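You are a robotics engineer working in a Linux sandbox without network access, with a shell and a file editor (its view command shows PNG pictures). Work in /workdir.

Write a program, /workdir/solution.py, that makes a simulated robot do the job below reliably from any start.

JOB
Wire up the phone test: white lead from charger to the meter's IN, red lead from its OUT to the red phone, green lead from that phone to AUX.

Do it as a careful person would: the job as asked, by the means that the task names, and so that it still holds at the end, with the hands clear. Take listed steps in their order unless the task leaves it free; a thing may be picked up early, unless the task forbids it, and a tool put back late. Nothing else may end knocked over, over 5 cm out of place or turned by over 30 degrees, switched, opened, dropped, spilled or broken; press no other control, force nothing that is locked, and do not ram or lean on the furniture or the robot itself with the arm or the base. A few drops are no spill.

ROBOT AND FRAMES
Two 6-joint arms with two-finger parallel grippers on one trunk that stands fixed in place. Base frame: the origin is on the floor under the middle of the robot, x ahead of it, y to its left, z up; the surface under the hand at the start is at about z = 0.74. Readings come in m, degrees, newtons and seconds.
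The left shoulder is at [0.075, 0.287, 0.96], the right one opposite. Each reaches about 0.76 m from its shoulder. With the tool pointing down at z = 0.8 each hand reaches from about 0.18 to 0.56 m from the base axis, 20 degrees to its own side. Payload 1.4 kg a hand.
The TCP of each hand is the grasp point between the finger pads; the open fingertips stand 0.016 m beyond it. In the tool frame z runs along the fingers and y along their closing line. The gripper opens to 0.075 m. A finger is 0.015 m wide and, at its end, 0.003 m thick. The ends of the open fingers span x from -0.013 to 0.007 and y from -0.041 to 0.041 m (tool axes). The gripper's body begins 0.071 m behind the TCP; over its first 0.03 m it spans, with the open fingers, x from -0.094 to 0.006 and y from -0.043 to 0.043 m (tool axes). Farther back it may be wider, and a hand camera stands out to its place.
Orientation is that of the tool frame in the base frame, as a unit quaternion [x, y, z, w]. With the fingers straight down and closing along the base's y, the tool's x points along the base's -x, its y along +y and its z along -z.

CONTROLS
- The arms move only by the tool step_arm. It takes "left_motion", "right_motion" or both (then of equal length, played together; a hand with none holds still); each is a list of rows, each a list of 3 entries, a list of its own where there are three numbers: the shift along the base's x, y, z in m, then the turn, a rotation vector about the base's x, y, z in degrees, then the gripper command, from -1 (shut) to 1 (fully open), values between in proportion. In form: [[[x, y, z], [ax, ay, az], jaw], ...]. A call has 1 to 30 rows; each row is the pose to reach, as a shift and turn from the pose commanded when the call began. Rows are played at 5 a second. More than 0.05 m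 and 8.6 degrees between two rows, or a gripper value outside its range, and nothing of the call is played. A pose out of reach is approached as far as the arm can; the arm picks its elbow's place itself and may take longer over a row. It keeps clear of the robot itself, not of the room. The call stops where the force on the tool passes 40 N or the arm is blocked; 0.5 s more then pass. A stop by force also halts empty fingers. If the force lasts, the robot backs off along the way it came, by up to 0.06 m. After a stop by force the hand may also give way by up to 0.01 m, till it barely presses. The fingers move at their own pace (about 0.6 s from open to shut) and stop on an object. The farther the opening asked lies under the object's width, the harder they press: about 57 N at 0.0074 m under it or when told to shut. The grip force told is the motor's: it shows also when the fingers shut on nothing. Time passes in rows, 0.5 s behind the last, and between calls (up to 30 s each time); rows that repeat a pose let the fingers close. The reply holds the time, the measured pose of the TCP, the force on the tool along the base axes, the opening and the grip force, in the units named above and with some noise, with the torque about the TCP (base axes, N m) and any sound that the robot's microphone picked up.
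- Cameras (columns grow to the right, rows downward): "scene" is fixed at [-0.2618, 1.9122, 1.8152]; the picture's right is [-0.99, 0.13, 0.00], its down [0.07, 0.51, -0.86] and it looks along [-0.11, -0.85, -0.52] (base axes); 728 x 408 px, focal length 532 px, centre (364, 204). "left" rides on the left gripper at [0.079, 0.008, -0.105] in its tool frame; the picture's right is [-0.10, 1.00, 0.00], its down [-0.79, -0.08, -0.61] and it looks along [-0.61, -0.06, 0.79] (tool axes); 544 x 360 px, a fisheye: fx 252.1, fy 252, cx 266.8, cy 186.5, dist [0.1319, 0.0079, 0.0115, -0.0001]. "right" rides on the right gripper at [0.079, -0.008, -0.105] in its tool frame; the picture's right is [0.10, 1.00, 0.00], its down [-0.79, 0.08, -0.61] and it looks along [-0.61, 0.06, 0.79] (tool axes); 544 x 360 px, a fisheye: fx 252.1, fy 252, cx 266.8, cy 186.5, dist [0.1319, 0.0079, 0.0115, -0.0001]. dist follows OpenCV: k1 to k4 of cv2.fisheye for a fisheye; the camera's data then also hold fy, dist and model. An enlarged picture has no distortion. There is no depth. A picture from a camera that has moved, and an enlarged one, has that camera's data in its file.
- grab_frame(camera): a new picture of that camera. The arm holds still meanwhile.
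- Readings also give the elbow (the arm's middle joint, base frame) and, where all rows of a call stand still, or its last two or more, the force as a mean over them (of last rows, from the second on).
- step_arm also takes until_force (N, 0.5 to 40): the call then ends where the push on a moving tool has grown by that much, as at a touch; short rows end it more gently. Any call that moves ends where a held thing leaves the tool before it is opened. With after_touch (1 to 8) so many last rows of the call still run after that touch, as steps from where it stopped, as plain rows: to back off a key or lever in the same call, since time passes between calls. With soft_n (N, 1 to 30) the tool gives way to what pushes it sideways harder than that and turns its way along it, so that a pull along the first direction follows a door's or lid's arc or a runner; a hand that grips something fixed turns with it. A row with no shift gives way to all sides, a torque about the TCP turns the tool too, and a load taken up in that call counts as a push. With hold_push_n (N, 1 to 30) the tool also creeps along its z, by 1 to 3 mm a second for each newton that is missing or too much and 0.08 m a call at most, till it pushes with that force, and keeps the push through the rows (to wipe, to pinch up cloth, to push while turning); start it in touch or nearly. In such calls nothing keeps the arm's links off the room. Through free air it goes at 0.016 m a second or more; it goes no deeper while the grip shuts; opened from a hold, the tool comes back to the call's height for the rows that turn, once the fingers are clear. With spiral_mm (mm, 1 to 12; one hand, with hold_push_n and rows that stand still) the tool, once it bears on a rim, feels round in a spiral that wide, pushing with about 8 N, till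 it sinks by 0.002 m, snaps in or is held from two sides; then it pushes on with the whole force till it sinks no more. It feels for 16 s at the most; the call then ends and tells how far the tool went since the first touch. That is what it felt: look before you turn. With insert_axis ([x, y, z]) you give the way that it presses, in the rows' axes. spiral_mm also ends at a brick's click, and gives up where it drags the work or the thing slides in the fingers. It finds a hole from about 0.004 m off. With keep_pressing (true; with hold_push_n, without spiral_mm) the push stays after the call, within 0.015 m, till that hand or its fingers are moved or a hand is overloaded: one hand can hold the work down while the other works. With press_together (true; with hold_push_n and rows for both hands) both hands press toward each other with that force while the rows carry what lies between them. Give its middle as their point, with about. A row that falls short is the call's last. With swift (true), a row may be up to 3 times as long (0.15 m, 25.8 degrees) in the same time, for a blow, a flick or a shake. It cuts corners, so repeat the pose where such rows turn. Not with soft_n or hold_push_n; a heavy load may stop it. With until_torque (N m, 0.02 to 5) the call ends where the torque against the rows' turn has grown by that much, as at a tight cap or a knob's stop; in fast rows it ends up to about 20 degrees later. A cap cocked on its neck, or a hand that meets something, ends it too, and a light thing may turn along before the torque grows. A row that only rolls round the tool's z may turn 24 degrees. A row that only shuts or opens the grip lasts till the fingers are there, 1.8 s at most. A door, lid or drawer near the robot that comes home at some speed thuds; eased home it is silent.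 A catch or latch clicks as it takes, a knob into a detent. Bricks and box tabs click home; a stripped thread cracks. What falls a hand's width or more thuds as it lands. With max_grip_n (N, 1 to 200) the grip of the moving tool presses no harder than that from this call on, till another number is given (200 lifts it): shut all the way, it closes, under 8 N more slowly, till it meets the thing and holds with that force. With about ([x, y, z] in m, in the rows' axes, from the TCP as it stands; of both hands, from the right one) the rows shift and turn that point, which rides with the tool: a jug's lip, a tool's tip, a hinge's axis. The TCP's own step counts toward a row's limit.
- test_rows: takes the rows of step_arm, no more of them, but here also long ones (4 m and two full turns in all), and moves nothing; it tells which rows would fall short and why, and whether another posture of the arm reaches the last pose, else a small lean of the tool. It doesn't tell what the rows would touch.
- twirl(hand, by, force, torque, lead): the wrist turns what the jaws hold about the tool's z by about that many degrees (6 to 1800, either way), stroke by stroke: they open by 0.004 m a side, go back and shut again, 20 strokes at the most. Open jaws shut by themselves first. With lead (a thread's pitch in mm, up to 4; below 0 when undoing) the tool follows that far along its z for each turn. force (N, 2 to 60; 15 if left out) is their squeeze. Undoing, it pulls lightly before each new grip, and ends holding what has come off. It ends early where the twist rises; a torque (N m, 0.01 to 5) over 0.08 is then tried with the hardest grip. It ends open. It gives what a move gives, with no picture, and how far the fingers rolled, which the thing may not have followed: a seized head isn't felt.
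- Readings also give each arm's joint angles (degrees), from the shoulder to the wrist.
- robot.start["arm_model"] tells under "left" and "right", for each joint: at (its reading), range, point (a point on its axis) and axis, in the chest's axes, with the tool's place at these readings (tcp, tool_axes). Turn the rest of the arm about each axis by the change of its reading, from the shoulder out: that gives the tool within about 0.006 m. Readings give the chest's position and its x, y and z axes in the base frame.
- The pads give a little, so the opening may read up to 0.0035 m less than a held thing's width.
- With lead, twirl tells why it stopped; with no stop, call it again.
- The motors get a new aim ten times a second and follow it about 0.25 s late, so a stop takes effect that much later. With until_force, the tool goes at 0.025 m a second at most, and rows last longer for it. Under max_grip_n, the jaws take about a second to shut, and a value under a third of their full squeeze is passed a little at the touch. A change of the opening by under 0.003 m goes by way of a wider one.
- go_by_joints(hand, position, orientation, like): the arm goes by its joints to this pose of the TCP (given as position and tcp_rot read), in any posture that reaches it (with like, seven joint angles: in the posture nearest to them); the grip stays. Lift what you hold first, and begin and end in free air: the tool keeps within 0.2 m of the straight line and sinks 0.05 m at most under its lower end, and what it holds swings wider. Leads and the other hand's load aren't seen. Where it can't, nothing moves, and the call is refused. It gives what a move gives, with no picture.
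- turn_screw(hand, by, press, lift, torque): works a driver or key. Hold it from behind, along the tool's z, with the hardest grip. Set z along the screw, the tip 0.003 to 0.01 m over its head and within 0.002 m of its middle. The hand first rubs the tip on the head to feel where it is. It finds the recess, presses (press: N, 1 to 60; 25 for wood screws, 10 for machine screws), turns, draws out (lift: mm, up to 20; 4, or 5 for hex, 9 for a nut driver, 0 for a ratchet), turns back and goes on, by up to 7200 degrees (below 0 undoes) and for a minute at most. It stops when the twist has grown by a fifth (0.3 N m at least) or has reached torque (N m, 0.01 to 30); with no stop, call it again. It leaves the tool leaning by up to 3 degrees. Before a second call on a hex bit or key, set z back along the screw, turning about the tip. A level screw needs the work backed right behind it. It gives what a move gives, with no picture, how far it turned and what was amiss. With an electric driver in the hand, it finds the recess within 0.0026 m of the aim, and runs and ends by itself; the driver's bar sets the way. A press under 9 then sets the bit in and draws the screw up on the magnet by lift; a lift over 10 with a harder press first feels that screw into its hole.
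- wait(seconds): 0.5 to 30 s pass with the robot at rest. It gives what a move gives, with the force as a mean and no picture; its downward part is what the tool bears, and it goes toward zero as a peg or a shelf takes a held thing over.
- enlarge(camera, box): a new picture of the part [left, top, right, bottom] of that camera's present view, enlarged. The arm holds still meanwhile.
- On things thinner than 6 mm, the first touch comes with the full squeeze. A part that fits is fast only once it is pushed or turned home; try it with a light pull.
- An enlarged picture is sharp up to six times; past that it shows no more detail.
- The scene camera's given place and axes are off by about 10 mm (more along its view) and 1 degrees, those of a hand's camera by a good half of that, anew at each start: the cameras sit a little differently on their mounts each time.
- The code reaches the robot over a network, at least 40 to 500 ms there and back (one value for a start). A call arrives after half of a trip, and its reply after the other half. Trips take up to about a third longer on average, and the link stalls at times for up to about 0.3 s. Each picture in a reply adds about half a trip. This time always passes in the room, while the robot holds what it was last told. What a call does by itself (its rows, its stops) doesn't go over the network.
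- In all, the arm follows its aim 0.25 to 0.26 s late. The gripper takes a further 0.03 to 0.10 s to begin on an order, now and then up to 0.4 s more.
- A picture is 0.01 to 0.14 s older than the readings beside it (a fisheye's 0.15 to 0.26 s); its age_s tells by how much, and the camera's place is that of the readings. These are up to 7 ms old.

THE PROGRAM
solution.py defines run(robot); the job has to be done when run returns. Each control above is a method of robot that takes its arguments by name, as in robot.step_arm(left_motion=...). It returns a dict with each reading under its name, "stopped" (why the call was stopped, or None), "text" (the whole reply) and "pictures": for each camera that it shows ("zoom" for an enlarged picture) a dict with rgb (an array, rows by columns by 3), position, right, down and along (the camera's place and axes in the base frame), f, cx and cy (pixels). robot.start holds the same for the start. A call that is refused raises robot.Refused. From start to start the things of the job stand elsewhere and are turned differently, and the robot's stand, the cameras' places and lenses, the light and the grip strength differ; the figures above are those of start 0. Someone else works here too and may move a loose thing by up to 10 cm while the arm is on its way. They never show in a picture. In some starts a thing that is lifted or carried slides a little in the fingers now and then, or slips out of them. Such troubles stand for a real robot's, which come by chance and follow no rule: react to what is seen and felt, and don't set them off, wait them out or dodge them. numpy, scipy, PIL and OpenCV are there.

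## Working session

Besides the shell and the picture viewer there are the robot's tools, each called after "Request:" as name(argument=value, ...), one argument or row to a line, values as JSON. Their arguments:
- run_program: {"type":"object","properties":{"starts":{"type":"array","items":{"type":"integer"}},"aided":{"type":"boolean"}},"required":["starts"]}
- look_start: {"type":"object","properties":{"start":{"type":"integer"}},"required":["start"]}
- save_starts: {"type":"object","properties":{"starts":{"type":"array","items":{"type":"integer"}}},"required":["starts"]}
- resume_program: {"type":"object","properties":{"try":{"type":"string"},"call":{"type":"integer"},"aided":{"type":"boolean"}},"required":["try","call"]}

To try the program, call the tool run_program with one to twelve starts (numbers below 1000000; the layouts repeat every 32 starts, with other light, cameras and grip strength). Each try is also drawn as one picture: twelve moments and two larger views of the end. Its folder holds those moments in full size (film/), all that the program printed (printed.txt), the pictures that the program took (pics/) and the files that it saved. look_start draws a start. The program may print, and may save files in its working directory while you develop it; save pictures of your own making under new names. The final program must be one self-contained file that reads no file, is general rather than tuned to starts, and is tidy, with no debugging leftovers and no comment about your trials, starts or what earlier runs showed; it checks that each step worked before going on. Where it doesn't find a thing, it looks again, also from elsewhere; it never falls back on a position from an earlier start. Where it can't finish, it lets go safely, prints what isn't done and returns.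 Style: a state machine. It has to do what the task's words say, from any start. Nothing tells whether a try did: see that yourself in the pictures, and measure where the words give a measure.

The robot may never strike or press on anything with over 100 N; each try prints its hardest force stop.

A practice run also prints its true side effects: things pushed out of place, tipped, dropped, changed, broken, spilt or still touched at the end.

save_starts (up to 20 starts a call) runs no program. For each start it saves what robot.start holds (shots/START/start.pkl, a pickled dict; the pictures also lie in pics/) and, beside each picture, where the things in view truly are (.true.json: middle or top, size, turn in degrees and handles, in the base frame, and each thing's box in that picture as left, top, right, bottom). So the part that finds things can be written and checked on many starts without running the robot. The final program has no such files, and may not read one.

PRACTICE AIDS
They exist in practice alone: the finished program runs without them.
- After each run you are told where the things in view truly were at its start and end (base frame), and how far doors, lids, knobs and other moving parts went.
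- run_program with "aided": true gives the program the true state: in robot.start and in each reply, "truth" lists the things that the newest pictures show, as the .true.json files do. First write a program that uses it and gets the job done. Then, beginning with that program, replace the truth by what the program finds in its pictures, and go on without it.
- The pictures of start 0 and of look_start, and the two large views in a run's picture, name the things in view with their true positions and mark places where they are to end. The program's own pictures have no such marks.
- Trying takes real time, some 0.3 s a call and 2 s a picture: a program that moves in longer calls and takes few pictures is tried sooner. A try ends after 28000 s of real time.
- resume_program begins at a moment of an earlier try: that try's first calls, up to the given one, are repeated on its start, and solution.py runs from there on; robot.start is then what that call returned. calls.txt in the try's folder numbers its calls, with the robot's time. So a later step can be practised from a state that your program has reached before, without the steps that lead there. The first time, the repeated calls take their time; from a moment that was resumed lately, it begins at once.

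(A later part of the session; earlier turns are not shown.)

```bash
cd /workdir && cat src/g_job.py
```

```text
# ---------------------------------------------------------------- ways to take hold

CARRY_Z = TABLE_Z + 0.07


class Grip:
    """A way to hold a lead: the tool's pose in the plug's frame, with the fingers' heels on the bench."""

    def __init__(self, spot, tilt, width, slack, plugs_in=False, draws_out=False):
        self.spot, self.width, self.opening = spot, width, width + slack * MM
        self.plugs_in, self.draws_out, self.on_cord = plugs_in, draws_out, width == CORD_WIDTH
        self.squeeze = CORD_WIDTH - 1.8 * MM if self.on_cord else 0
        toe = max(0, -11 * MM * np.sin(tilt * DEG))
        self.tool = spot @ shift(-6 * MM, 0, toe) @ stance((0, 0, 0), 0, tilt * DEG) @ pose(-HEEL)

    def has_room(self, view, plug):
        """Whether the bench is bare where the fingers come down and close."""
        near, far = self.width / 2 + 2 * MM, self.opening / 2 + 4 * MM
        litter = [view.littered(plug @ self.spot, (-9 * MM, 7 * MM), across, view.fields) for across in ((near, far), (-far, -near))]
        return max(litter) < 6

    def fits(self, width):
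        return width < CORD_WIDTH + MM if self.on_cord else -2.5 * MM < width - self.width < 0


def body_spot(shape):
    return shift(10 * MM - shape.length, 0, -shape.height / 2)


def plugging_grips(shape):
    """Grips on a plug's body that lean back far enough to plug it in."""
    return [Grip(body_spot(shape), tilt, shape.width, slack, True) for slack in (15, 9) for tilt in (33, 40, 29)]


def moving_grips(shape):
    """Grips on a plug's body that only serve to lay it elsewhere."""
    return [Grip(body_spot(shape) @ turn(yaw), tilt, shape.width, slack)
            for slack in (15, 9) for yaw in (0, np.pi) for tilt in (27, 15, 2, -10)]


def cord_grips(shape, cord, draws_out=False):
    """Grips at places on the cord, for a plug that cannot be reached or must be drawn out from under another lead."""
    return [Grip(place @ shift(z=-shape.height / 2) @ turn(yaw), tilt, CORD_WIDTH, 13, draws_out=draws_out)
            for tilts in ((15, 2, -10), (25, 35)) for place in cord for yaw in (0, np.pi) for tilt in tilts]


# ---------------------------------------------------------------- the state machine

ROUNDS, LAYING_ROUNDS, LAYING_MOVES, INSPECTIONS = 10, 4, 3, 4
VIEWS = ((0.30, 0, 0.96, 10), (0.36, -0.06, 0.93, 14), (0.29, 0.1, 0.93, 0), (0.29, -0.18, 0.93, 2),
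         (0.38, 0.06, 0.92, 14), (0.31, 0.24, 0.95, 8))
PUSHES = (5, 9, 13, 16, 19, 22, 25, 28, 31)
AIM_OFFSETS = np.array([(0, 0, 0), (0, 0, 0), (0, 0, 0.9), (0, 0, -0.9), (0, 0.9, 0), (0, -0.9, 0)]) * MM


class Job:
    """Each state is a method that does one step, checks it, and returns the next state.

    First every plug that lies awkwardly is moved to its berth; then the plugs are put in, in the order of LINKS."""

    def __init__(self, robot):
        self.robot, self.bench = robot, Bench()
        self.hands = [Hand(robot, side) for side in ("left", "right")]
        self.hand = self.hands[1]
        self.link = self.plug = self.grip = self.held = self.view = None
        self.last_seen, self.hindrances, self.moves, self.queue = {}, {}, [], LINKS[::-1]
        self.rounds = self.pushes = self.inspections = 0
        self.laying, self.by_cord, self.tangled = True, False, False

    def run(self):
        state = self.calibrate
        while state is not None:
            log(state.__name__.upper())
            try:
                state = state()
            except (Setback, self.robot.Refused) as setback:
                log("SETBACK", setback)
                state = self.recover

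    # ------------------------------------------------------------ states: finding things

    def calibrate(self):
        """Find where each camera truly sits on its hand."""
        for hand in self.hands:
            self.use(hand)
            for x, y in ((0.31, 0.17), (0.29, 0.08), (0.33, 0.26)):
                hand.go(stance((x, hand.sign * y, 0.89)), rest=3)
                if find_mount(hand):
                    break
            log(" mount", pv(inverse(hand.told_mount) @ hand.mount))
        return self.survey

    def survey(self):
        """Go along the bench till all devices are found."""
        devices = self.bench.devices
        for z, y in [(0.91, y) for y in (-0.19, 0.01, 0.21, -0.35, 0.37)] + [(0.89, y) for y in np.arange(-0.45, 0.5, 0.09)]:
            for name, seen in self.look_for([name for name in LOOKS if name not in devices], y, z).items():
                devices[name] = upright(self.hand.camera @ seen, SOCKET_Z)
            if len(devices) == len(LOOKS):
                return self.relate
        print("Not found:", ", ".join(name for name in LOOKS if name not in devices))
        return self.finish

    def relate(self):
        """See each two neighbouring devices from one place, which ties them better than the arms' readings do."""
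        row, sightings = self.bench.nearest(1), []
        devices = {row[0]: self.bench.devices[row[0]]}
        for first, second in zip(row, row[1:]):
            for aside, z in ((0, 0.91), (-0.02, 0.92), (0.02, 0.9)):
                seen = self.look_for((first, second), (self.bench.middle(first) + self.bench.middle(second)) / 2 + aside, z)
                if len(seen) == 2:
                    break
            for name in {first, second} - set(seen):
                seen[name] = inverse(self.hand.camera) @ self.bench.devices[name]
            camera = devices[first] @ inverse(seen[first])
            devices[second] = upright(camera @ seen[second], SOCKET_Z)
            sightings.append((camera[:3, 3], self.hand.camera[:3, 3]))
        frame = level_match(*zip(*sightings))
        self.bench.devices = {name: frame @ place for name, place in devices.items()}
        log(" devices", *[pv(self.bench.devices[name])[:4] for name in LOOKS], pv(frame)[:4])
        return self.choose

    def choose(self):
        """Take up a plug not judged since things were last moved, else the one that is easiest to lay ready;
        when no more can be laid ready, the first connection that is still open."""
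        self.link = min(self.queue, key=lambda link: self.hindrances.get(link, -1))
        self.laying = self.laying and self.hindrances.get(self.link) != np.inf
        self.queue = [link for link in self.queue if link is not self.link] + [self.link]
        if not self.laying:
            if len(self.bench.plugged) == len(LINKS):
                return self.inspect
            self.link = next(link for link in LINKS if link not in self.bench.plugged)
        self.rounds, self.by_cord = 0, False
        self.use(self.socket_hand)
        log("LAY" if self.laying else "LINK", LINKS.index(self.link), self.link.name)
        return self.seek

    def seek(self):
        """Look for the plug on the bench, first round where it should be, then farther off."""
        hand, link = self.hand, self.link
        self.rounds += 1
        if self.laying and self.rounds > LAYING_ROUNDS:
            self.hindrances[link] = np.inf
            return self.choose
        if self.rounds > ROUNDS:
            return self.finish
        twins = link.shape is link.partner.shape and link.partner not in self.bench.plugged
        middle = self.last_seen.get(link, self.bench.berth(link))[1, 3] - 0.04 * link.side * twins
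        for x, aside, z, tilt in VIEWS:
            view = stance((x, np.clip(middle + aside, -0.45, 0.45), z), 0, tilt * DEG)
            if view[1, 3] * hand.sign < -0.2 or not hand.readings(view):
                continue
            hand.go(view, rest=3, opening=FULL_OPENING)
            for name in self.bench.nearest(view[1, 3])[:2]:
                if track_device(hand, LOOKS[name], self.bench.devices[name], 0.04, self.hidden) is not None:
                    break
            self.view = TopView(hand, hand.look(carry(hand.camera, (0, 0, 1)), 0.7), (0.4, view[1, 3]), 0.23, self.bench.bodies())
            plugs = (confirm_plug(hand, link, guess) for guess in self.view.plugs(link))
            found = list(islice((plug for plug in plugs if plug is not None), 1 + twins))
            if len(found) > (twins and self.rounds < 3):
                self.plug = self.last_seen[link] = max(found, key=lambda plug: plug[1, 3] * link.side)
                self.view.erase(carry(self.plug, np.r_[link.shape.body, link.shape.metal]))
                log(" FOUND", LINKS.index(link), pv(self.plug)[[0, 1, 3]], pv(inverse(self.socket) @ self.plug)[:2])
                return self.review if self.laying else self.plan
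        self.use(self.other_hand)
        return self.seek

    # ------------------------------------------------------------ states: deciding

    def review(self):
        """Leave a plug that lies ready. Move one that does not; if something speaks against that, only once it is chosen again."""
        link, shape, view, berth = self.link, self.link.shape, self.view, self.bench.berth(self.link)
        aside, half = (inverse(self.socket) @ self.plug)[1, 3], shape.width / 2 + 10 * MM
        bare = view.littered(self.plug, (-shape.length - 5 * MM, shape.reach), (-half, half), link.other_colours) < 10
        placed = bare and link.berth[0] < aside < link.berth[2] and bool(self.first_grip(plugging_grips(shape), to_come=link.earlier))
        self.tangled = view.overlap(link, view.course(link, self.plug), 11 * MM).sum() > 15
        if placed and not self.tangled or self.moves.count(link) >= LAYING_MOVES:
            log(" ready", placed and not self.tangled)
            self.hindrances[link] = np.inf
            return self.choose
        hindrance = self.pick_grip()
        if self.grip is None:
            self.use(self.other_hand)
            return self.seek
        taken = view.littered(berth, (-0.1, 0.015), (-0.025, 0.025), link.other_colours) > 40
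        partner = self.last_seen.get(link.partner, shift(y=-0.12 * link.side) @ self.plug)
        crossing = (berth[1, 3] - partner[1, 3]) * link.side < 0.07
        hindrance += taken + 2 * crossing + 6 * placed + 2 * self.moves.count(link)
        log(" review", hindrance, "bare", bare, "taken", taken, "crossing", crossing, "cord", self.grip.on_cord, "placed", placed, "tangled", self.tangled)
        if hindrance <= self.hindrances.get(link, 0):
            return self.approach
        self.hindrances[link] = hindrance + (link in self.hindrances)
        return self.choose

    def plan(self):
        """Choose a grip to plug in with; failing that, one with which to move the plug to its berth."""
        self.pick_grip()
        if self.grip is not None:
            return self.approach
        self.by_cord = False
        self.use(self.other_hand)
        return self.seek

    # ------------------------------------------------------------ states: picking up and laying down

    def approach(self):
        """Come down on the plug in stages, and see at each where it lies."""
        hand, grip = self.hand, self.grip
        log(" grip", grip.plugs_in, grip.opening * 1e3, pv(grip.spot)[[0, 1, 3]], pv(grip.tool)[4])
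        self.by_cord = False
        hand.go(*(shift(z=z) @ self.plug @ grip.tool for z in (0.1, 0.07)), opening=grip.opening + 0.025, rest=3)
        if not self.spot_plug(0.03) and not (grip.on_cord and self.rounds > 1):
            return self.withdraw
        hand.go(*(shift(z=z) @ self.plug @ grip.tool for z in (0.06, 0.015)), opening=grip.opening, step=0.012, rest=3)
        if not self.spot_plug(0.008) and not grip.on_cord:
            return self.withdraw
        return self.descend

    def descend(self):
        """Lower the fingers till they rest on the bench."""
        hand, goal = self.hand, self.plug @ self.grip.tool
        for _ in range(24):
            miss = difference(hand.place, goal)
            aside, height = np.linalg.norm(miss[:2]), -miss[2]
            step = 0.6 * miss
            step[2] = -np.clip(0.4 * height, 0.8 * MM, 3 * MM) if aside < 1.5 * MM or height < 7 * MM or height > 13 * MM else 0
            hand.nudge(step, rest=2)
            log("  down", difference(goal, hand.place)[:3] * 1e3, hand.force)
            if hand.force[2] > (5.5 if height < 6 * MM else 9) or height < -4 * MM:
                break
        log(" TABLE", self.link.shape.name, difference(goal, hand.place)[:3] * 1e3, hand.force)
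        if hand.place[2, 3] - goal[2, 3] > 10 * MM:
            self.by_cord = not self.grip.on_cord
            return self.withdraw
        return self.grasp

    def grasp(self):
        """Shut the fingers, and draw what they hold clear of the devices."""
        hand, grip = self.hand, self.grip
        hand.grip(grip.squeeze)
        log(" width", hand.width * 1e3)
        if not grip.fits(hand.width):
            self.by_cord = hand.width > CORD_WIDTH and not grip.on_cord
            hand.grip(grip.opening)
            return self.withdraw
        self.held, self.pushes = inverse(grip.tool), 0
        plugging = grip.plugs_in and not self.laying
        away = np.array([-np.clip(self.plug[0, 3] + 0.045 - self.bench.front(self.plug[1, 3]), 0, 0.15), 0, 0])
        if grip.draws_out:
            chord = self.plug[:3, :3] @ grip.spot[:3, 3] * (1, 1, 0)
            away += unit(chord) * min(np.linalg.norm(chord), 0.1)
        for part in np.linspace(1, 0, 6):
            drawn = pose(part * away + (0, 0, 0.006 if grip.draws_out else 0.014)) @ hand.place
            if self.bench.clear(carry(drawn, hand_points(grip.width)), 7 * MM) and hand.readings(drawn):
                break
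        raised = pose(part * away + (0, 0, CARRY_Z - TABLE_Z if plugging else self.lift)) @ hand.place
        hand.go(shift(z=0.006 if grip.draws_out else 0.01) @ hand.place, drawn, raised, step=0.012)
        return self.measure if plugging else self.lay_down

    def lay_down(self):
        """Lay the plug on a bare spot as near its berth as may be, pointing at the devices.
        A swing beyond that spot brings the trailing cord along, and off another lead."""
        hand, link, berth = self.hand, self.link, self.bench.berth(self.link)
        spots = [berth @ shift(x, y) for x in np.arange(-0.03, 0.065, 0.015) for y in np.arange(-0.15, 0.155, 0.01)]

        def cost(spot):
            aside = (inverse(self.socket) @ spot)[1, 3]
            litter = self.view.littered(spot, (-0.04, 0.015), (-0.024, 0.024), link.other_colours)
            outside = not link.berth[0] + 0.012 < aside < link.berth[2] - 0.012
            return np.linalg.norm(spot[:2, 3] - berth[:2, 3]) + min(litter * 0.5 * MM, 0.05) + 0.1 * outside

        place = upright(hand.place @ self.held, berth[2, 3])
        for spot, part in product(sorted(spots, key=cost), (1,) if self.grip.on_cord else (0, 0.35, 0.7, 1)):
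            goal = shift(z=3 * MM) @ spot @ turn(part * angles(inverse(spot) @ place)[0]) @ inverse(self.held)
            above = pose((0.012 * (not self.grip.on_cord), 0, self.lift)) @ goal
            if self.bench.clear(carry(goal, hand_points(self.grip.opening)), 7 * MM) and hand.readings(above, goal):
< truncated lines 279-284 >
...(place)[[0, 1, 3]], pv(inverse(self.socket) @ place)[:2])
        hand.go(shift(z=3 * MM) @ place @ inverse(self.held), step=0.006)
        self.last_seen[link] = place
        self.let_go(self.grip.opening)
        self.rise()
        if not self.laying:
            self.use(self.socket_hand)
            return self.seek
        self.moves.append(link)
        swept = min(place[1, 3], self.plug[1, 3]) - 0.25, max(place[1, 3], self.plug[1, 3]) + 0.25
        self.hindrances = {other: hindrance for other, hindrance in self.hindrances.items()
                           if other in self.last_seen and not swept[0] < self.last_seen[other][1, 3] < swept[1]}
        return self.choose

    # ------------------------------------------------------------ states: plugging in

    def measure(self):
        """Bring the plug before its socket and see, against the bare bench, how it sits in the fingers."""
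        hand = self.hand
        for aside in (0, -0.025, 0.025):
            place = self.socket @ shift(-0.1, aside, CARRY_Z - SOCKET_Z) @ turn(pitch=22 * DEG)
            hand.go(place @ inverse(self.held), step=0.02, rest=3)
            self.check_hold()
            fit = fit_held_plug(hand, self.link, self.held)
            slid = to_vector(self.grip.tool @ fit.place)
            log(" held", fit.share, fit.count, pv(self.grip.tool @ fit.place), hand.width * 1e3)
            if fit.share > 0.8 and fit.count > 18:
                self.held = fit.place
                seated = carry(self.socket @ inverse(self.held), hand_points(hand.width))
                firm = abs(slid[4]) < 10 * DEG and carry(self.grip.tool @ fit.place, (-0.6 * self.link.shape.length, 0, 0))[2] > -5 * MM
                return self.align if firm and self.bench.clear(seated, 0) else self.lay_down
        return self.lay_down

    def align(self):
        """Bring the plug's tip to the socket along the camera's line of sight, where depth errors do no harm."""
        hand = self.hand
        for depth, radius in ((-0.045, 0.025), (-0.016, 0.008)):
            hand.go(self.poised(depth), step=0.015, rest=3)
            self.sight(radius)
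        for depth, tolerance in ((-7 * MM, 1.5 * MM), (-3 * MM, 0.8 * MM)):
            for _ in range(3):
                self.creep(depth, tolerance)
                self.sight(3 * MM)
                log(" aligned", np.array(self.miss()) * 1e3, pv(self.tip))
                if self.miss()[1] < tolerance + 0.7 * MM:
                    break
        self.check_hold()
        self.creep(1.0 * MM, 0.8 * MM)
        log(" touch", pv(self.tip), hand.force)
        return self.push

    def push(self):
        """Push harder and harder till the plug snaps home; if it does not, draw it back for another try."""
        hand, axis = self.hand, self.socket[:3, 0]
        base, start = hand.aim, hand.read[:3, 3]

        def press(force):
            lead = np.clip((hand.read[:3, 3] - start) @ axis, 0, 0.03)
            spring = hand.spring((self.socket @ self.tip)[:3, 3], axis * force)
            hand.drive([moved(pose(axis * lead) @ base, spring)], step=0.004)
            log("  press", force, lead * 1e3, pv(self.tip), hand.force, hand.heard)

        hand.heard = ""
        for force in PUSHES:
            press(force)
            if "snap" in hand.heard:
                break
            if force > 15:
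                self.sight(8 * MM)
                log(" under", force, pv(self.tip))
                if self.tip[0, 3] < 1.5 * MM:
                    break
        for eased in (force / 2, 0, -3, 0):
            press(eased)
        self.sight(8 * MM)
        self.check_hold()
        log(" PUSHED", LINKS.index(self.link), force, hand.heard, pv(self.tip), self.link.shape.reach * 1e3)
        if "snap" in hand.heard and self.tip[0, 3] > self.link.shape.reach - 6 * MM:
            return self.release
        for force in (-4, -8, -12, -16):
            if self.tip[0, 3] > -3 * MM:
                press(force)
        hand.go(self.poised(-0.04), step=0.008)
        self.pushes += 1
        return self.measure if self.pushes < len(AIM_OFFSETS) else self.lay_down

    def release(self):
        """Let go of the seated plug and draw the fingers off it."""
        self.bench.plugged.append(self.link)
        self.let_go(self.link.shape.width + 9 * MM)
        self.hand.go(pose((-0.008, 0, 0.02)) @ self.hand.place, step=0.008, rest=0)
        self.rise()
        return self.choose

    def inspect(self):
        """Look at every socket once more; a plug that has come loose or out is done again."""
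        self.inspections += 1
        if self.inspections > INSPECTIONS:
            return self.finish
        for self.link in LINKS:
            hand, name, errors = self.use(self.socket_hand), self.link.device, []
            for aside in (-0.015, 0.025):
                hand.go(stance(carry(self.socket, (-0.09, aside, 0.085)), 0, 24 * DEG), rest=3, opening=FULL_OPENING)
                self.sight(0.025)
                picture = self.sight(4 * MM)
                errors.append(seat_error(hand, picture, self.link, self.socket))
                if errors[-1] is not None and errors[-1] < 3 * MM:
                    break
            else:
                log(" OUT", self.link.name, errors)
                self.bench.plugged.remove(self.link)
                return self.choose if errors == [None, None] else self.regrip
        return self.finish

    def regrip(self):
        """Take hold of a plug that hangs loose in its socket."""
        hand, shape = self.hand, self.link.shape
        self.grip = Grip(body_spot(shape), 33, shape.width, 10, True)
        goal = self.socket @ shift(-2 * MM) @ self.grip.tool
        for z in (0.05, 0.018):
            hand.go(shift(z=z) @ goal, step=0.012, rest=3, opening=self.grip.opening)
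            self.sight(0.015)
        for _ in range(12):
            miss = difference(hand.place, goal)
            if np.linalg.norm(miss[:3]) < 1.5 * MM:
                break
            miss[2] = max(miss[2], -6 * MM)
            hand.nudge(0.6 * miss)
        hand.grip(0)
        self.held, self.pushes, self.rounds = inverse(self.grip.tool), 0, 0
        self.check_hold()
        return self.push

    # ------------------------------------------------------------ states: getting out of the way

    def withdraw(self):
        self.rise()
        return self.seek

    def recover(self):
        """After a setback: put down what the fingers hold, rise, and begin the step anew."""
        hand = self.hand
        moves = [lambda: hand.go(pose((-0.012, 0, 0.006)) @ hand.place, step=0.006)]
        if self.held is not None and hand.width > CORD_WIDTH:
            moves.append(lambda: hand.go(pose((min(hand.place[0, 3], 0.38), hand.place[1, 3], TABLE_Z + 0.022), hand.place[:3, :3]), step=0.01))
        for move in moves + [lambda: self.let_go(max(hand.opening, 0.025)), self.rise]:
            try:
                move()
            except (Setback, self.robot.Refused):
                pass
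        if self.link is None:
            self.rounds += 1
            return self.calibrate if self.rounds < 3 else self.finish
        return self.choose if self.link in self.bench.plugged else self.seek

    def finish(self):
        for hand in self.hands:
            try:
                self.park(hand)
            except (Setback, self.robot.Refused):
                print(f"The {hand.side} hand could not be parked.")
        undone = [link.name for link in LINKS if link not in self.bench.plugged]
        print("Not done: " + "; ".join(undone) if undone else "All three leads are plugged in.")

    # ------------------------------------------------------------ helpers

    @property
    def socket(self):
        return self.bench.socket(self.link)

    @property
    def tip(self):
        """The held plug's tip in the socket's frame."""
        return inverse(self.socket) @ self.hand.place @ self.held @ shift(self.link.shape.reach)

    @property
    def lift(self):
        """How high a lead is raised to move it over the bench."""
        return 0.012 if self.grip.on_cord else CARRY_Z - TABLE_Z if self.bench.plugged else 0.03

    @property
    def socket_hand(self):
        return self.nearer_hand(self.socket[1, 3])

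    @property
    def other_hand(self):
        return self.hands[self.hand is self.hands[0]]

    def nearer_hand(self, y):
        return self.hands[int(y < 0)]

    def use(self, hand):
        """Make way for a hand by parking the other."""
        if hand is not self.hand:
            self.park(self.hand)
            self.hand = hand
        return hand

    def park(self, hand):
        above = shift(z=max(0, 0.9 - hand.place[2, 3])) @ hand.place
        hand.go(above, stance((0.30, hand.sign * 0.38, 1.0), 0, 15 * DEG), step=0.04, rest=1)

    def rise(self):
        hand = self.hand
        hand.go(shift(z=max(0, 0.87 - hand.place[2, 3])) @ hand.place, step=0.02, rest=0)

    def let_go(self, opening):
        self.held = None
        self.hand.grip(opening)

    def check_hold(self):
        if not self.grip.fits(self.hand.width):
            raise Setback("the plug has left the fingers")

    def pick_grip(self):
        """Pick the best grip on the lead, if there is any; gives how much speaks against it.
        A plug whose cord runs under another lead must not be carried over that lead, or the two would be hooked together."""
        link, shape, view = self.link, self.link.shape, self.view
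        course = view.course(link, self.plug)
        dbg("top", view, course, self.plug)
        pin = max(np.flatnonzero(view.overlap(link, course, MM) > 1), default=0)
        hooks = pin and view.sweeps_over(link, course[min(pin, len(course) - 1)][:3, 3], self.plug[:3, 3], self.bench.berth(link)[:3, 3])
        cord = [inverse(self.plug) @ place for place in course[:22 if link.partner in self.bench.plugged else None]]
        tried = 8 + 3 * (self.rounds // 3)
        on_cord = cord_grips(shape, cord[tried:] + cord[8:tried])
        on_plug = [] if self.by_cord else plugging_grips(shape) * (self.hand is self.socket_hand) + moving_grips(shape)
        beyond = cord_grips(shape, cord[max(pin + 4, 8):], draws_out=True) if hooks else []
        risk = 9 if hooks else 3 if pin else 0
        log("  pin", pin, hooks)
        for hindrance, grips, careful in ((5, beyond, True), (risk, on_plug, True), (risk + 2, on_cord, True), (risk + 4, on_plug + on_cord, False)):
            self.grip = self.first_grip(grips, careful)
            if self.grip is not None:
                return hindrance
        return np.inf

    def first_grip(self, grips, careful=True, to_come=()):
        """The first grip that the arm can take without touching anything; a careful one also needs a bare bench."""
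        for grip in grips:
            goal = self.plug @ grip.tool
            if ((not careful or grip.has_room(self.view, self.plug))
                    and self.bench.clear(carry(goal, hand_points(grip.opening)), 7 * MM, to_come)
                    and self.hand.readings(shift(z=0.1) @ goal, goal)):
                return grip
        return None

    def look_for(self, names, y, z):
        """Look at the row of devices from one place; gives the poses, in the camera's frame, of those that show."""
        hand = self.use(self.nearer_hand(y))
        hand.go(stance((0.35, y, z), 0, 35 * DEG), rest=3)
        wide = hand.look((0.51, y, SOCKET_Z), 0.6)
        seen = {name: find_device(hand, wide, LOOKS[name]) for name in names}
        return {name: place for name, place in seen.items() if place is not None}

    def spot_plug(self, radius):
        """See the lying plug again from close by, and anchor the hand on it."""
        hand, link = self.hand, self.link
        middle = carry(self.plug, (-link.shape.length / 2, 0, 0))
        picture = hand.look(middle, (radius + 0.022) / np.linalg.norm(middle - hand.camera[:3, 3]))
        fit = fit_lying_plug(hand, picture, link, self.plug, radius)
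        if fit.share < 0.65 or fit.count < 20:
            return False
        log("  spot", pv(inverse(self.plug) @ fit.place)[:4])
        known = pose(self.plug[:3, 3], fit.place[:3, :3])
        hand.anchor(inverse(picture.place) @ fit.place, known)
        self.plug = upright(known, known[2, 3])
        return True

    def hidden(self, points):
        """Which points of the camera's frame lie behind the fingers, the held plug or a seated one."""
        hand, camera = self.hand, inverse(self.hand.camera)
        plugs = [(link.shape, camera @ self.bench.socket(link)) for link in self.bench.plugged]
        if self.held is not None:
            plugs.append((self.link.shape, inverse(hand.mount) @ self.held))
        return np.any([hand.hides(points)] + [covers(part, place, points, 0.005) for shape, place in plugs
                                              for part in (shape.body, shape.sleeve, shape.cord)], axis=0)

    def sight(self, radius):
        """Anchor the hand on the device that it is working at; gives the picture."""
        name = self.link.device
        for widened in (radius, radius + 0.02):
            picture = track_device(self.hand, LOOKS[name], self.bench.devices[name], widened, self.hidden)
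            if picture is not None:
                return picture
        raise Setback(f"the {name} is not where it was")

    def poised(self, depth):
        """The tool's pose with the plug square to the socket and its tip on the line of sight to it."""
        tip = self.held @ shift(self.link.shape.reach)
        camera = (inverse(tip) @ self.hand.mount)[:3, 3]
        return self.socket @ pose(camera * depth / camera[0] + AIM_OFFSETS[self.pushes % len(AIM_OFFSETS)]) @ inverse(tip)

    def miss(self):
        """How deep the tip is, and how far off the line of sight."""
        depth = self.tip[0, 3]
        wanted = inverse(self.socket) @ self.poised(depth) @ self.held @ shift(self.link.shape.reach)
        return depth, np.linalg.norm(wanted[:3, 3] - self.tip[:3, 3])

    def creep(self, goal, tolerance):
        """Work the tip forward to a depth in steps small enough for the joints' friction, or till it is held up."""
        depths = []
        for _ in range(16):
            depth, off = self.miss()
            left = goal - depth
            if left < 1 * MM and off < tolerance:
                return
            step = 0.6 * difference(self.hand.place, self.poised(min(depth, goal + 1.5 * MM)))
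            if left >= 1 * MM and off < tolerance + 0.4 * max(0, -depth - 2.5 * MM):
                depths.append(depth)
                if goal > 0 and len(depths) > 3 and depth - depths[-4] < 0.5 * MM:
                    return
                step += difference(self.poised(depth), self.poised(depth + np.clip(0.4 * left, 1 * MM, 3 * MM)))
            self.hand.nudge(step)
            log("   creep", np.array(self.miss()) * 1e3, pv(self.tip), self.hand.force)


def run(robot):
    Job(robot).run()
```

```bash
cd /workdir && sed -n 270,290p src/g_job.py; cat src/a_geom.py src/b_fit.py src/c_print.py
```

```text
            litter = self.view.littered(spot, (-0.04, 0.015), (-0.024, 0.024), link.other_colours)
            outside = not link.berth[0] + 0.012 < aside < link.berth[2] - 0.012
            return np.linalg.norm(spot[:2, 3] - berth[:2, 3]) + min(litter * 0.5 * MM, 0.05) + 0.1 * outside

        place = upright(hand.place @ self.held, berth[2, 3])
        for spot, part in product(sorted(spots, key=cost), (1,) if self.grip.on_cord else (0, 0.35, 0.7, 1)):
            goal = shift(z=3 * MM) @ spot @ turn(part * angles(inverse(spot) @ place)[0]) @ inverse(self.held)
            above = pose((0.012 * (not self.grip.on_cord), 0, self.lift)) @ goal
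            if self.bench.clear(carry(goal, hand_points(self.grip.opening)), 7 * MM) and hand.readings(above, goal):
                beyond = 0.4 * (spot[1, 3] - place[1, 3]) - 0.05 * link.side * self.tangled
                swing = shift(y=np.clip(beyond, -0.05, 0.05) * self.laying) @ above
                hand.go(*[swing] * bool(hand.readings(swing)), above, step=0.015, rest=1)
                place = upright(goal @ self.held, berth[2, 3])
                break
        log(" lay", pv(place)[[0, 1, 3]], pv(inverse(self.socket) @ place)[:2])
        hand.go(shift(z=3 * MM) @ place @ inverse(self.held), step=0.006)
        self.last_seen[link] = place
        self.let_go(self.grip.opening)
        self.rise()
        if not self.laying:
            self.use(self.socket_hand)
import copy
from itertools import islice, product

import cv2
import numpy as np
from scipy.optimize import least_squares
from scipy.spatial.transform import Rotation

MM = 1e-3
DEG = np.pi / 180


# ---------------------------------------------------------------- rigid poses

def pose(position=(0, 0, 0), rotation=None):
    """A 4 x 4 pose from a position and a rotation matrix."""
    out = np.eye(4)
    out[:3, 3] = position
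    if rotation is not None:
        out[:3, :3] = rotation
    return out


def shift(x=0.0, y=0.0, z=0.0):
    return pose((x, y, z))


def turn(yaw=0.0, pitch=0.0, roll=0.0):
    """A turn in radians; a positive pitch dips the x axis."""
    return pose(rotation=Rotation.from_euler("ZYX", [yaw, pitch, roll]).as_matrix())


def from_vector(vector):
    return pose(vector[:3], Rotation.from_rotvec(vector[3:]).as_matrix())


def to_vector(place):
    return np.r_[place[:3, 3], Rotation.from_matrix(place[:3, :3]).as_rotvec()]


def inverse(place):
    return pose(-place[:3, :3].T @ place[:3, 3], place[:3, :3].T)


def carry(place, points):
    return np.asarray(points, float) @ place[:3, :3].T + place[:3, 3]


def angles(place):
    """Yaw, pitch and roll of a pose."""
    return Rotation.from_matrix(place[:3, :3]).as_euler("ZYX")


def unit(vectors):
    return vectors / np.maximum(np.linalg.norm(vectors, axis=-1, keepdims=True), 1e-12)


def spread(length, angle):
    """One value for each of the three shifts, another for each of the three turns."""
    return np.repeat([length, angle], 3)


def upright(place, height):
    """A pose set level, at a given height."""
    return pose((*place[:2, 3], height)) @ turn(angles(place)[0])


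def level_match(points, targets):
    """The level turn and shift that best bring points onto their targets."""
    points, targets = np.array(points) * (1, 1, 0), np.array(targets) * (1, 1, 0)
    before, after = ((cloud - cloud.mean(axis=0)) @ (1, 1j, 0) for cloud in (points, targets))
    return pose(targets.mean(axis=0)) @ turn(np.angle(np.vdot(before, after))) @ pose(-points.mean(axis=0))


# ---------------------------------------------------------------- pictures

class Picture:
    """One picture, its lens, and the camera's pose in the base frame."""

    def __init__(self, data):
        self.rgb = np.asarray(data["rgb"], np.float32)
        self.height, self.width = self.rgb.shape[:2]
        self.focal = np.array([data["f"], data.get("fy", data["f"])])
        self.centre = np.array([data["cx"], data["cy"]]) - 0.5
        self.dist = data["dist"] if data.get("model") == "fisheye" else None
        axes = np.array([data["right"], data["down"], data["along"]]).T
        self.told = pose(data["position"], Rotation.from_matrix(axes).as_matrix())
        self.place = self.told

    def pixels(self, points):
        """Pixels of points given in the camera's frame."""
        points = np.asarray(points, float)
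        if self.dist is None:
            return points[..., :2] / np.maximum(points[..., 2:], 1e-3) * self.focal + self.centre
        radius = np.maximum(np.linalg.norm(points[..., :2], axis=-1, keepdims=True), 1e-9)
        angle = np.arctan2(radius, points[..., 2:])
        bent = angle * np.polyval([*self.dist[::-1], 1], angle ** 2)
        return points[..., :2] * bent / radius * self.focal + self.centre

    def rays(self, pixels):
        """Unit rays, in the camera's frame, through pixels of an enlarged picture."""
        flat = (np.asarray(pixels, float) - self.centre) / self.focal
        return unit(np.concatenate([flat, np.ones_like(flat[..., :1])], axis=-1))

    def blueness(self):
        """The picture in greys that tell white from the bench's brown, whether lit or in shade."""
        out = copy.copy(self)
        out.rgb = np.dstack([np.log(self.rgb + 8) @ np.float32([-135, 0, 165])] * 3)
        return out

    def holds(self, pixels, margin=2):
        return np.all((pixels > margin) & (pixels < [self.width - 1 - margin, self.height - 1 - margin]), axis=-1)


def sample(image, pixels):
    """Interpolated values at a two-dimensional array of pixels."""
    return cv2.remap(image, pixels.astype(np.float32), None, cv2.INTER_LINEAR, borderMode=cv2.BORDER_REPLICATE)


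def blur(image, sigma):
    return cv2.GaussianBlur(image, (0, 0), sigma)


# ---------------------------------------------------------------- fitting outlines to pictures

BRIGHT = (0.5, 0.4, 0.1)


class Edges:
    """Points on a thing's edges, their tangents, and the colour that lies to the left of each tangent."""

    def __init__(self, points, tangents, colours, weights=1.0):
        self.points = np.asarray(points, float)
        self.tangents = np.asarray(tangents, float)
        self.colours = np.broadcast_to(np.asarray(colours, float), self.points.shape)
        self.weights = np.broadcast_to(np.asarray(weights, float), len(self.points))

    @staticmethod
    def along(corners, step, colour=BRIGHT, weight=1.0, closed=True):
        corners = np.asarray(corners, float)
        ends = np.roll(corners, -1, axis=0) if closed else corners[1:]
        points, tangents = [], []
        for start, end in zip(corners, ends):
            count = max(1, int(round(np.linalg.norm(end - start) / step)))
            points += [start + (end - start) * (k + 0.5) / count for k in range(count)]
            tangents += [unit(end - start)] * count
        return Edges(points, tangents, colour, weight)

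    @staticmethod
    def join(parts):
        return Edges(*(np.concatenate([getattr(part, name) for part in parts])
                       for name in ("points", "tangents", "colours", "weights")))

    def only(self, keep):
        return Edges(self.points[keep], self.tangents[keep], self.colours[keep], self.weights[keep])

    def drawn(self, picture, place):
        """Pixels and picture normals of the edge points for a pose in the camera's frame."""
        pixels = picture.pixels(carry(place, self.points))
        ahead = unit(picture.pixels(carry(place, self.points + self.tangents * 0.1 * MM)) - pixels)
        return pixels, np.stack([ahead[:, 1], -ahead[:, 0]], axis=1)


def find_edges(image, pixels, normals, colours, reach):
    """Offset along each normal to the best step of the expected colour, and that step's height."""
    steps = np.arange(-np.ceil(reach) - 2, np.ceil(reach) + 3)
    profile = sample(image, pixels[:, None] + steps[:, None] * normals[:, None])
    slope = (profile[:, 2:] - profile[:, :-2]) / 2
    height = np.where(colours.any(axis=1)[:, None], np.einsum("nsc,nc->ns", slope, colours),
                      np.linalg.norm(slope, axis=2) / 1.7)
    before, middle, after = height[:, :-2], height[:, 1:-1], height[:, 2:]
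    peaks = np.where((middle >= before) & (middle > after), np.maximum(middle, 0), 0)
    best = np.argmax(np.sqrt(peaks) * np.exp(-0.5 * (steps[2:-2] / reach) ** 2), axis=1)
    rows = np.arange(len(best))
    bend = np.minimum((before - 2 * middle + after)[rows, best], -1e-6)
    fraction = np.clip(0.5 * (before - after)[rows, best] / bend, -0.5, 0.5)
    return steps[2:-2][best] + fraction, peaks[rows, best]


class Fit:
    """A fitted pose, the share of the visible edge points that agree with it, and their number."""

    def __init__(self, place, share=0.0, count=0):
        self.place, self.share, self.count = place, share, count

    def merit(self):
        return self.share ** 3 * self.count


def fit_pose(picture, outline, guess, spread, reaches, hidden=None, prior=None):
    """Draw an outline onto the picture's edges; spread is the prior's width along and about the thing's axes."""
    place, fit = guess, Fit(guess)
    prior = guess if prior is None else prior
    probes = [from_vector(step) for step in np.eye(6) * 1e-5]
    for reach in reaches:
        edges = outline(place)
        pixels, normals = edges.drawn(picture, place)
        seen = picture.holds(pixels, reach)
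        if hidden is not None:
            seen &= ~hidden(carry(place, edges.points))
        if seen.sum() < 8:
            return Fit(place)
        edges, pixels, normals = edges.only(seen), pixels[seen], normals[seen]
        image = blur(picture.rgb, float(np.clip(reach / 6, 0.6, 1.5)))
        offsets, heights = find_edges(image, pixels, normals, edges.colours, reach)
        found = pixels + offsets[:, None] * normals
        trust = np.clip((heights - 1.0) / 3.0, 0, 1)
        for width in (1.0, 0.7, 0.5, 0.5):
            now = picture.pixels(carry(place, edges.points))
            misses = np.sum((found - now) * normals, axis=1)
            slopes = np.stack([np.sum((picture.pixels(carry(place @ probe, edges.points)) - now) * normals, axis=1)
                               for probe in probes], axis=1) / 1e-5
            weights = edges.weights * trust / (1 + (misses / (width * reach / 2)) ** 2) ** 2 / max(reach / 2, 1) ** 2
            stiffness = 1 / np.asarray(spread) ** 2
            matrix = slopes.T @ (slopes * weights[:, None]) + np.diag(stiffness)
            pull = slopes.T @ (misses * weights) + stiffness * to_vector(inverse(place) @ prior)
            place = place @ from_vector(np.linalg.solve(matrix, pull))
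        agree = (np.abs(misses) < max(1.0, reach / 2)) & (trust > 0.3)
        fit = Fit(place, float(np.average(agree, weights=edges.weights)), int(agree.sum()))
    return fit


def slide_outline(picture, outline, guesses, radius, hidden=None):
    """Slide each guess's outline over the picture; gives the best pose and its score from 0 to 1."""
    smooth, fields = blur(picture.rgb, 0.8), {}
    best, best_score = guesses[0], 0.0
    for guess in guesses:
        edges = outline(guess)
        pixels, normals = edges.drawn(picture, guess)
        seen = picture.holds(pixels, -radius / 2) & edges.colours.any(axis=1)
        if hidden is not None:
            seen &= ~hidden(carry(guess, edges.points))
        if seen.sum() < max(8, 0.2 * len(seen)):
            continue
        cells = np.round(pixels[seen]).astype(int)
        low, high = cells.min(axis=0), cells.max(axis=0) + 1
        scores, pad = 0, 2 * radius
        for colour in np.unique(edges.colours[seen], axis=0):
            if tuple(colour) not in fields:
                image = smooth @ colour.astype(np.float32)
                slope = np.dstack([cv2.Sobel(image, -1, 1, 0), cv2.Sobel(image, -1, 0, 1)]) / 8
                slope /= np.linalg.norm(slope, axis=2, keepdims=True) + 2.5
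                fields[tuple(colour)] = np.pad(slope, ((pad, pad), (pad, pad), (0, 0)))
            own = np.all(edges.colours[seen] == colour, axis=1)
            stamp = np.zeros((*(high - low)[::-1], 2), np.float32)
            np.add.at(stamp, tuple((cells[own] - low).T[::-1]), (normals * edges.weights[:, None])[seen][own])
            window = fields[tuple(colour)][low[1] + radius:high[1] + 3 * radius, low[0] + radius:high[0] + 3 * radius]
            scores = scores + cv2.matchTemplate(window, stamp, cv2.TM_CCORR)
        _, score, _, cell = cv2.minMaxLoc(scores)
        score /= edges.weights[seen].sum() if hidden is not None else edges.weights.sum()
        if score > best_score:
            middle = pixels[seen].mean(axis=0)
            before, after = picture.rays([middle, middle + cell - radius])
            best, best_score = from_vector(np.r_[0, 0, 0, np.cross(before, after)]) @ guess, score
    return best, best_score


def hull_order(corners, place):
    """The corners of a convex body that make its outline, in order, and their places in a unit picture."""
    seen = carry(place, corners)
    flat = seen[:, :2] / np.maximum(seen[:, 2:], 1e-3)
    order = cv2.convexHull((flat * 1000).astype(np.float32), clockwise=True, returnPoints=False)[:, 0]
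    return order, flat[order]


def silhouette(corners, place, step, colour, weight=1.0):
    """Evenly spaced edge points on the outline of a convex body; step is an angle as seen by the camera."""
    order, flat = hull_order(corners, place)
    lengths = np.linalg.norm(np.roll(flat, -1, axis=0) - flat, axis=1)
    ends = np.cumsum(lengths)
    at = np.arange(step / 2, ends[-1], step)
    side = np.searchsorted(ends, at)
    start, run = corners[order][side], (np.roll(corners[order], -1, axis=0) - corners[order])[side]
    return Edges(start + run * (1 - (ends[side] - at) / lengths[side])[:, None], unit(run), colour, weight)


def covers(corners, place, points, margin=0.0):
    """Which points of the camera's frame lie on the picture of a convex body, widened by an angle."""
    _, flat = hull_order(corners, place)
    run = unit(np.roll(flat, -1, axis=0) - flat)
    offsets = (points[:, :2] / np.maximum(points[:, 2:], 1e-3))[:, None] - flat
    return np.all(offsets[..., 0] * run[:, 1] - offsets[..., 1] * run[:, 0] > -margin, axis=1)


def block(low, high, radius=0.0):
    """Corners of a box with rounded edges, from measures in millimetres."""
    low, high = np.asarray(low, float), np.asarray(high, float)
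    if radius:
        ball = unit(np.array([(a, b, c) for a in (0, 1, 2) for b in (0, 1, 2) for c in (0, 1, 2) if max(a, b, c) == 2], float))
    else:
        ball = np.zeros((1, 3))
    signs = [np.array((a, b, c)) for a in (-1, 1) for b in (-1, 1) for c in (-1, 1)]
    return np.concatenate([np.where(sign > 0, high, low) + sign * radius * (ball - 1) for sign in signs]) * MM


def lathe(*rings):
    """Corners of a round body along x, from (x, radius) pairs in millimetres."""
    around = np.arange(24) * np.pi / 12
    return np.array([(x, r * np.cos(a), r * np.sin(a)) for x, r in rings for a in around]) * MM


def wedge(*sections):
    """Corners of a flat body along x, from (x, width, height) triples in millimetres."""
    return np.array([(x, a * w, b * h) for x, w, h in sections for a in (-0.5, 0.5) for b in (-0.5, 0.5)]) * MM


# ---------------------------------------------------------------- what the things look like

# Letters on the devices' faces: outlines as y,z in tenths of a millimetre from the first socket.
CHARGER_PRINT = """
239,256 225,254 214,248 207,239 207,235 218,232 230,243 244,244 253,240 260,229 261,217 260,206 256,199 250,193
241,190 231,191 224,195 217,204 205,200 211,188 225,180 243,178 255,180 267,189 274,199 277,215 274,234 267,247
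253,254 / 178,254 178,226 176,224 146,224 144,226 144,254 131,255 129,253 129,180 144,180 144,210 146,212 177,212
178,210 178,181 180,180 194,181 193,255 / 92,212 89,210 72,210 70,214 81,241 / 20,223 18,219 -6,219 -11,222 -16,227
-16,236 -9,242 17,243 19,241 / -77,257 -93,256 -103,252 -111,245 -114,237 -103,234 -101,234 -96,240 -88,244 -72,244
-63,237 -58,224 -58,212 -61,202 -66,195 -76,191 -94,192 -103,198 -103,205 -101,207 -84,208 -85,220 -116,220 -117,193
-110,186 -96,180 -77,178 -63,181 -51,190 -45,200 -43,211 -43,229 -49,244 -63,254 / -192,255 -191,243 -150,243 -147,241
-148,225 -188,224 -188,214 -186,212 -148,212 -147,195 -149,192 -193,192 -194,180 -132,181 -133,255 / -221,222 -223,220
-246,220 -253,223 -256,229 -255,237 -249,242 -224,243 -221,242 / 74,255 71,253 46,184 46,180 59,180 67,198 95,197
103,180 117,180 90,254 / -10,255 -21,251 -27,245 -31,236 -31,226 -27,218 -17,211 -16,208 -33,183 -33,180 -17,180
-1,206 4,208 18,206 20,180 35,181 34,254 / -249,255 -258,253 -268,247 -272,236 -270,224 -267,218 -256,209 -274,183
-273,180 -259,181 -239,208 -223,208 -221,205 -221,181 -206,181 -206,255 / 98,-176 73,-243 70,-246 43,-177 41,-175
32,-176 65,-258 74,-258 77,-256 109,-178 108,-175 / -155,-222 -157,-224 -183,-224 -185,-223 -173,-188 -169,-185 /
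158,-175 155,-177 156,-184 190,-184 193,-187 194,-207 192,-209 180,-206 166,-207 155,-215 151,-223 150,-233 153,-245
159,-253 166,-257 174,-260 191,-258 200,-253 204,-247 206,-242 204,-240 198,-240 189,-250 181,-252 173,-252 164,-246
160,-235 163,-221 172,-214 182,-213 195,-219 204,-218 201,-176 / -74,-173 -84,-177 -91,-183 -94,-193 -92,-206 -81,-216
-89,-220 -95,-226 -97,-233 -96,-242 -90,-253 -75,-259 -62,-259 -51,-255 -44,-249 -41,-240 -42,-237 -49,-236 -57,-249
-66,-252 -78,-250 -85,-243 -86,-231 -80,-224 -71,-221 -62,-221 -60,-218 -61,-212 -74,-211 -83,-204 -84,-192 -81,-185
-74,-181 -64,-180 -56,-185 -51,-194 -42,-194 -44,-186 -50,-178 -64,-173 / -177,-175 -209,-256 -202,-258 -198,-255
-191,-237 -187,-233 -153,-233 -149,-237 -142,-256 -134,-258 -131,-256 -164,-175"""
METER_PRINT = """
30,262 30,113 32,111 56,111 59,112 59,250 59,262 54,264 / -13,262 -24,207 -27,200 -29,262 -55,264 -57,262 -57,113
-55,111 -37,111 -27,112 -17,167 -13,175 -11,166 -11,112 -7,110 17,112 18,261 15,264 / -436,234 -434,229 -434,165
-435,144 -438,139 -443,138 -447,142 -449,148 -449,229 -448,234 -442,238 / -449,265 -464,260 -473,251 -479,233 -478,143
-475,132 -469,122 -461,115 -449,111 -434,111 -420,116 -410,127 -405,145 -406,239 -410,249 -417,258 -433,265 / -517,263
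-519,262 -519,144 -525,138 -531,139 -535,146 -535,262 -561,264 -563,262 -563,142 -556,124 -549,117 -540,112 -520,111
-510,114 -500,121 -493,132 -491,144 -491,259 -493,263 / -634,263 -636,261 -635,236 -619,235 -617,233 -617,115 -616,113
-591,113 -588,116 -589,232 -587,235 -571,237 -570,260 -573,263 / 45,-215 44,-267 38,-276 31,-279 19,-278 11,-271
9,-263 9,-218 6,-214 -6,-215 -6,-265 -3,-276 3,-283 15,-289 31,-290 46,-286 54,-279 59,-266 59,-217 57,-214 / -44,-213
-61,-213 -71,-217 -77,-222 -80,-229 -76,-231 -67,-232 -62,-227 -54,-224 -40,-226 -36,-231 -36,-237 -40,-241 -70,-249
-79,-256 -82,-265 -82,-273 -79,-280 -73,-285 -60,-290 -41,-290 -27,-285 -20,-277 -18,-270 -30,-268 -40,-277 -50,-279
-61,-277 -68,-271 -67,-265 -63,-260 -35,-253 -24,-246 -21,-237 -21,-228 -25,-221 -32,-216 / -110,-243 -114,-245
-135,-245 -142,-239 -141,-230 -135,-227 -115,-226 -110,-228 / -110,-272 -113,-277 -136,-277 -142,-274 -146,-269
-146,-262 -139,-257 -115,-256 -110,-259 / -138,-215 -148,-218 -155,-223 -157,-235 -154,-242 -148,-250 -160,-260
-161,-270 -159,-278 -154,-284 -139,-289 -95,-288 -95,-217 -97,-215 / -223,-214 -227,-217 -241,-263 -244,-265 -246,-261
-261,-217 -263,-214 -280,-215 -282,-226 -281,-288 -272,-289 -269,-287 -268,-237 -265,-240 -249,-288 -243,-289
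-238,-286 -221,-237 -219,-242 -219,-286 -217,-288 -207,-288 -205,-286 -206,-216 / -353,-214 -355,-216 -354,-226
-316,-226 -311,-228 -311,-242 -314,-245 -350,-245 -352,-247 -352,-255 -348,-257 -314,-256 -311,-260 -311,-273
-314,-277 -355,-277 -358,-279 -356,-288 -301,-289 -297,-287 -296,-218 -298,-215 / -428,-215 -427,-226 -407,-226
-404,-228 -403,-288 -396,-289 -389,-287 -388,-228 -384,-226 -364,-226 -364,-214 / -493,-214 -495,-216 -496,-223
-494,-226 -456,-226 -452,-228 -452,-241 -454,-245 -490,-245 -492,-247 -492,-255 -488,-257 -454,-256 -452,-263
-452,-275 -454,-276 -497,-277 -498,-288 -438,-288 -437,-218 -439,-215 / -527,-246 -530,-250 -552,-250 -558,-247
-562,-241 -561,-232 -555,-227 -532,-226 -528,-228 / -558,-215 -567,-218 -574,-224 -577,-231 -577,-242 -573,-251
-564,-258 -562,-261 -579,-286 -579,-289 -564,-288 -549,-265 -544,-261 -531,-261 -528,-263 -526,-289 -512,-287
-513,-215"""
SPEAKER_PRINT = """
96,225 94,224 83,192 84,189 106,189 108,190 / 106,244 109,240 140,152 138,150 122,151 112,172 80,173 77,171 68,150
51,150 51,155 83,242 86,244 / 36,244 38,241 38,181 36,172 31,162 20,152 4,149 -15,150 -31,156 -38,164 -44,177 -44,242
-41,244 -24,243 -24,187 -22,175 -13,166 2,164 12,169 18,180 19,242 21,244 / -57,244 -84,203 -85,199 -56,155 -55,150
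-74,150 -95,185 -98,186 -122,151 -140,150 -139,155 -111,199 -112,203 -137,240 -137,243 -119,244 -98,213 -76,244"""
```

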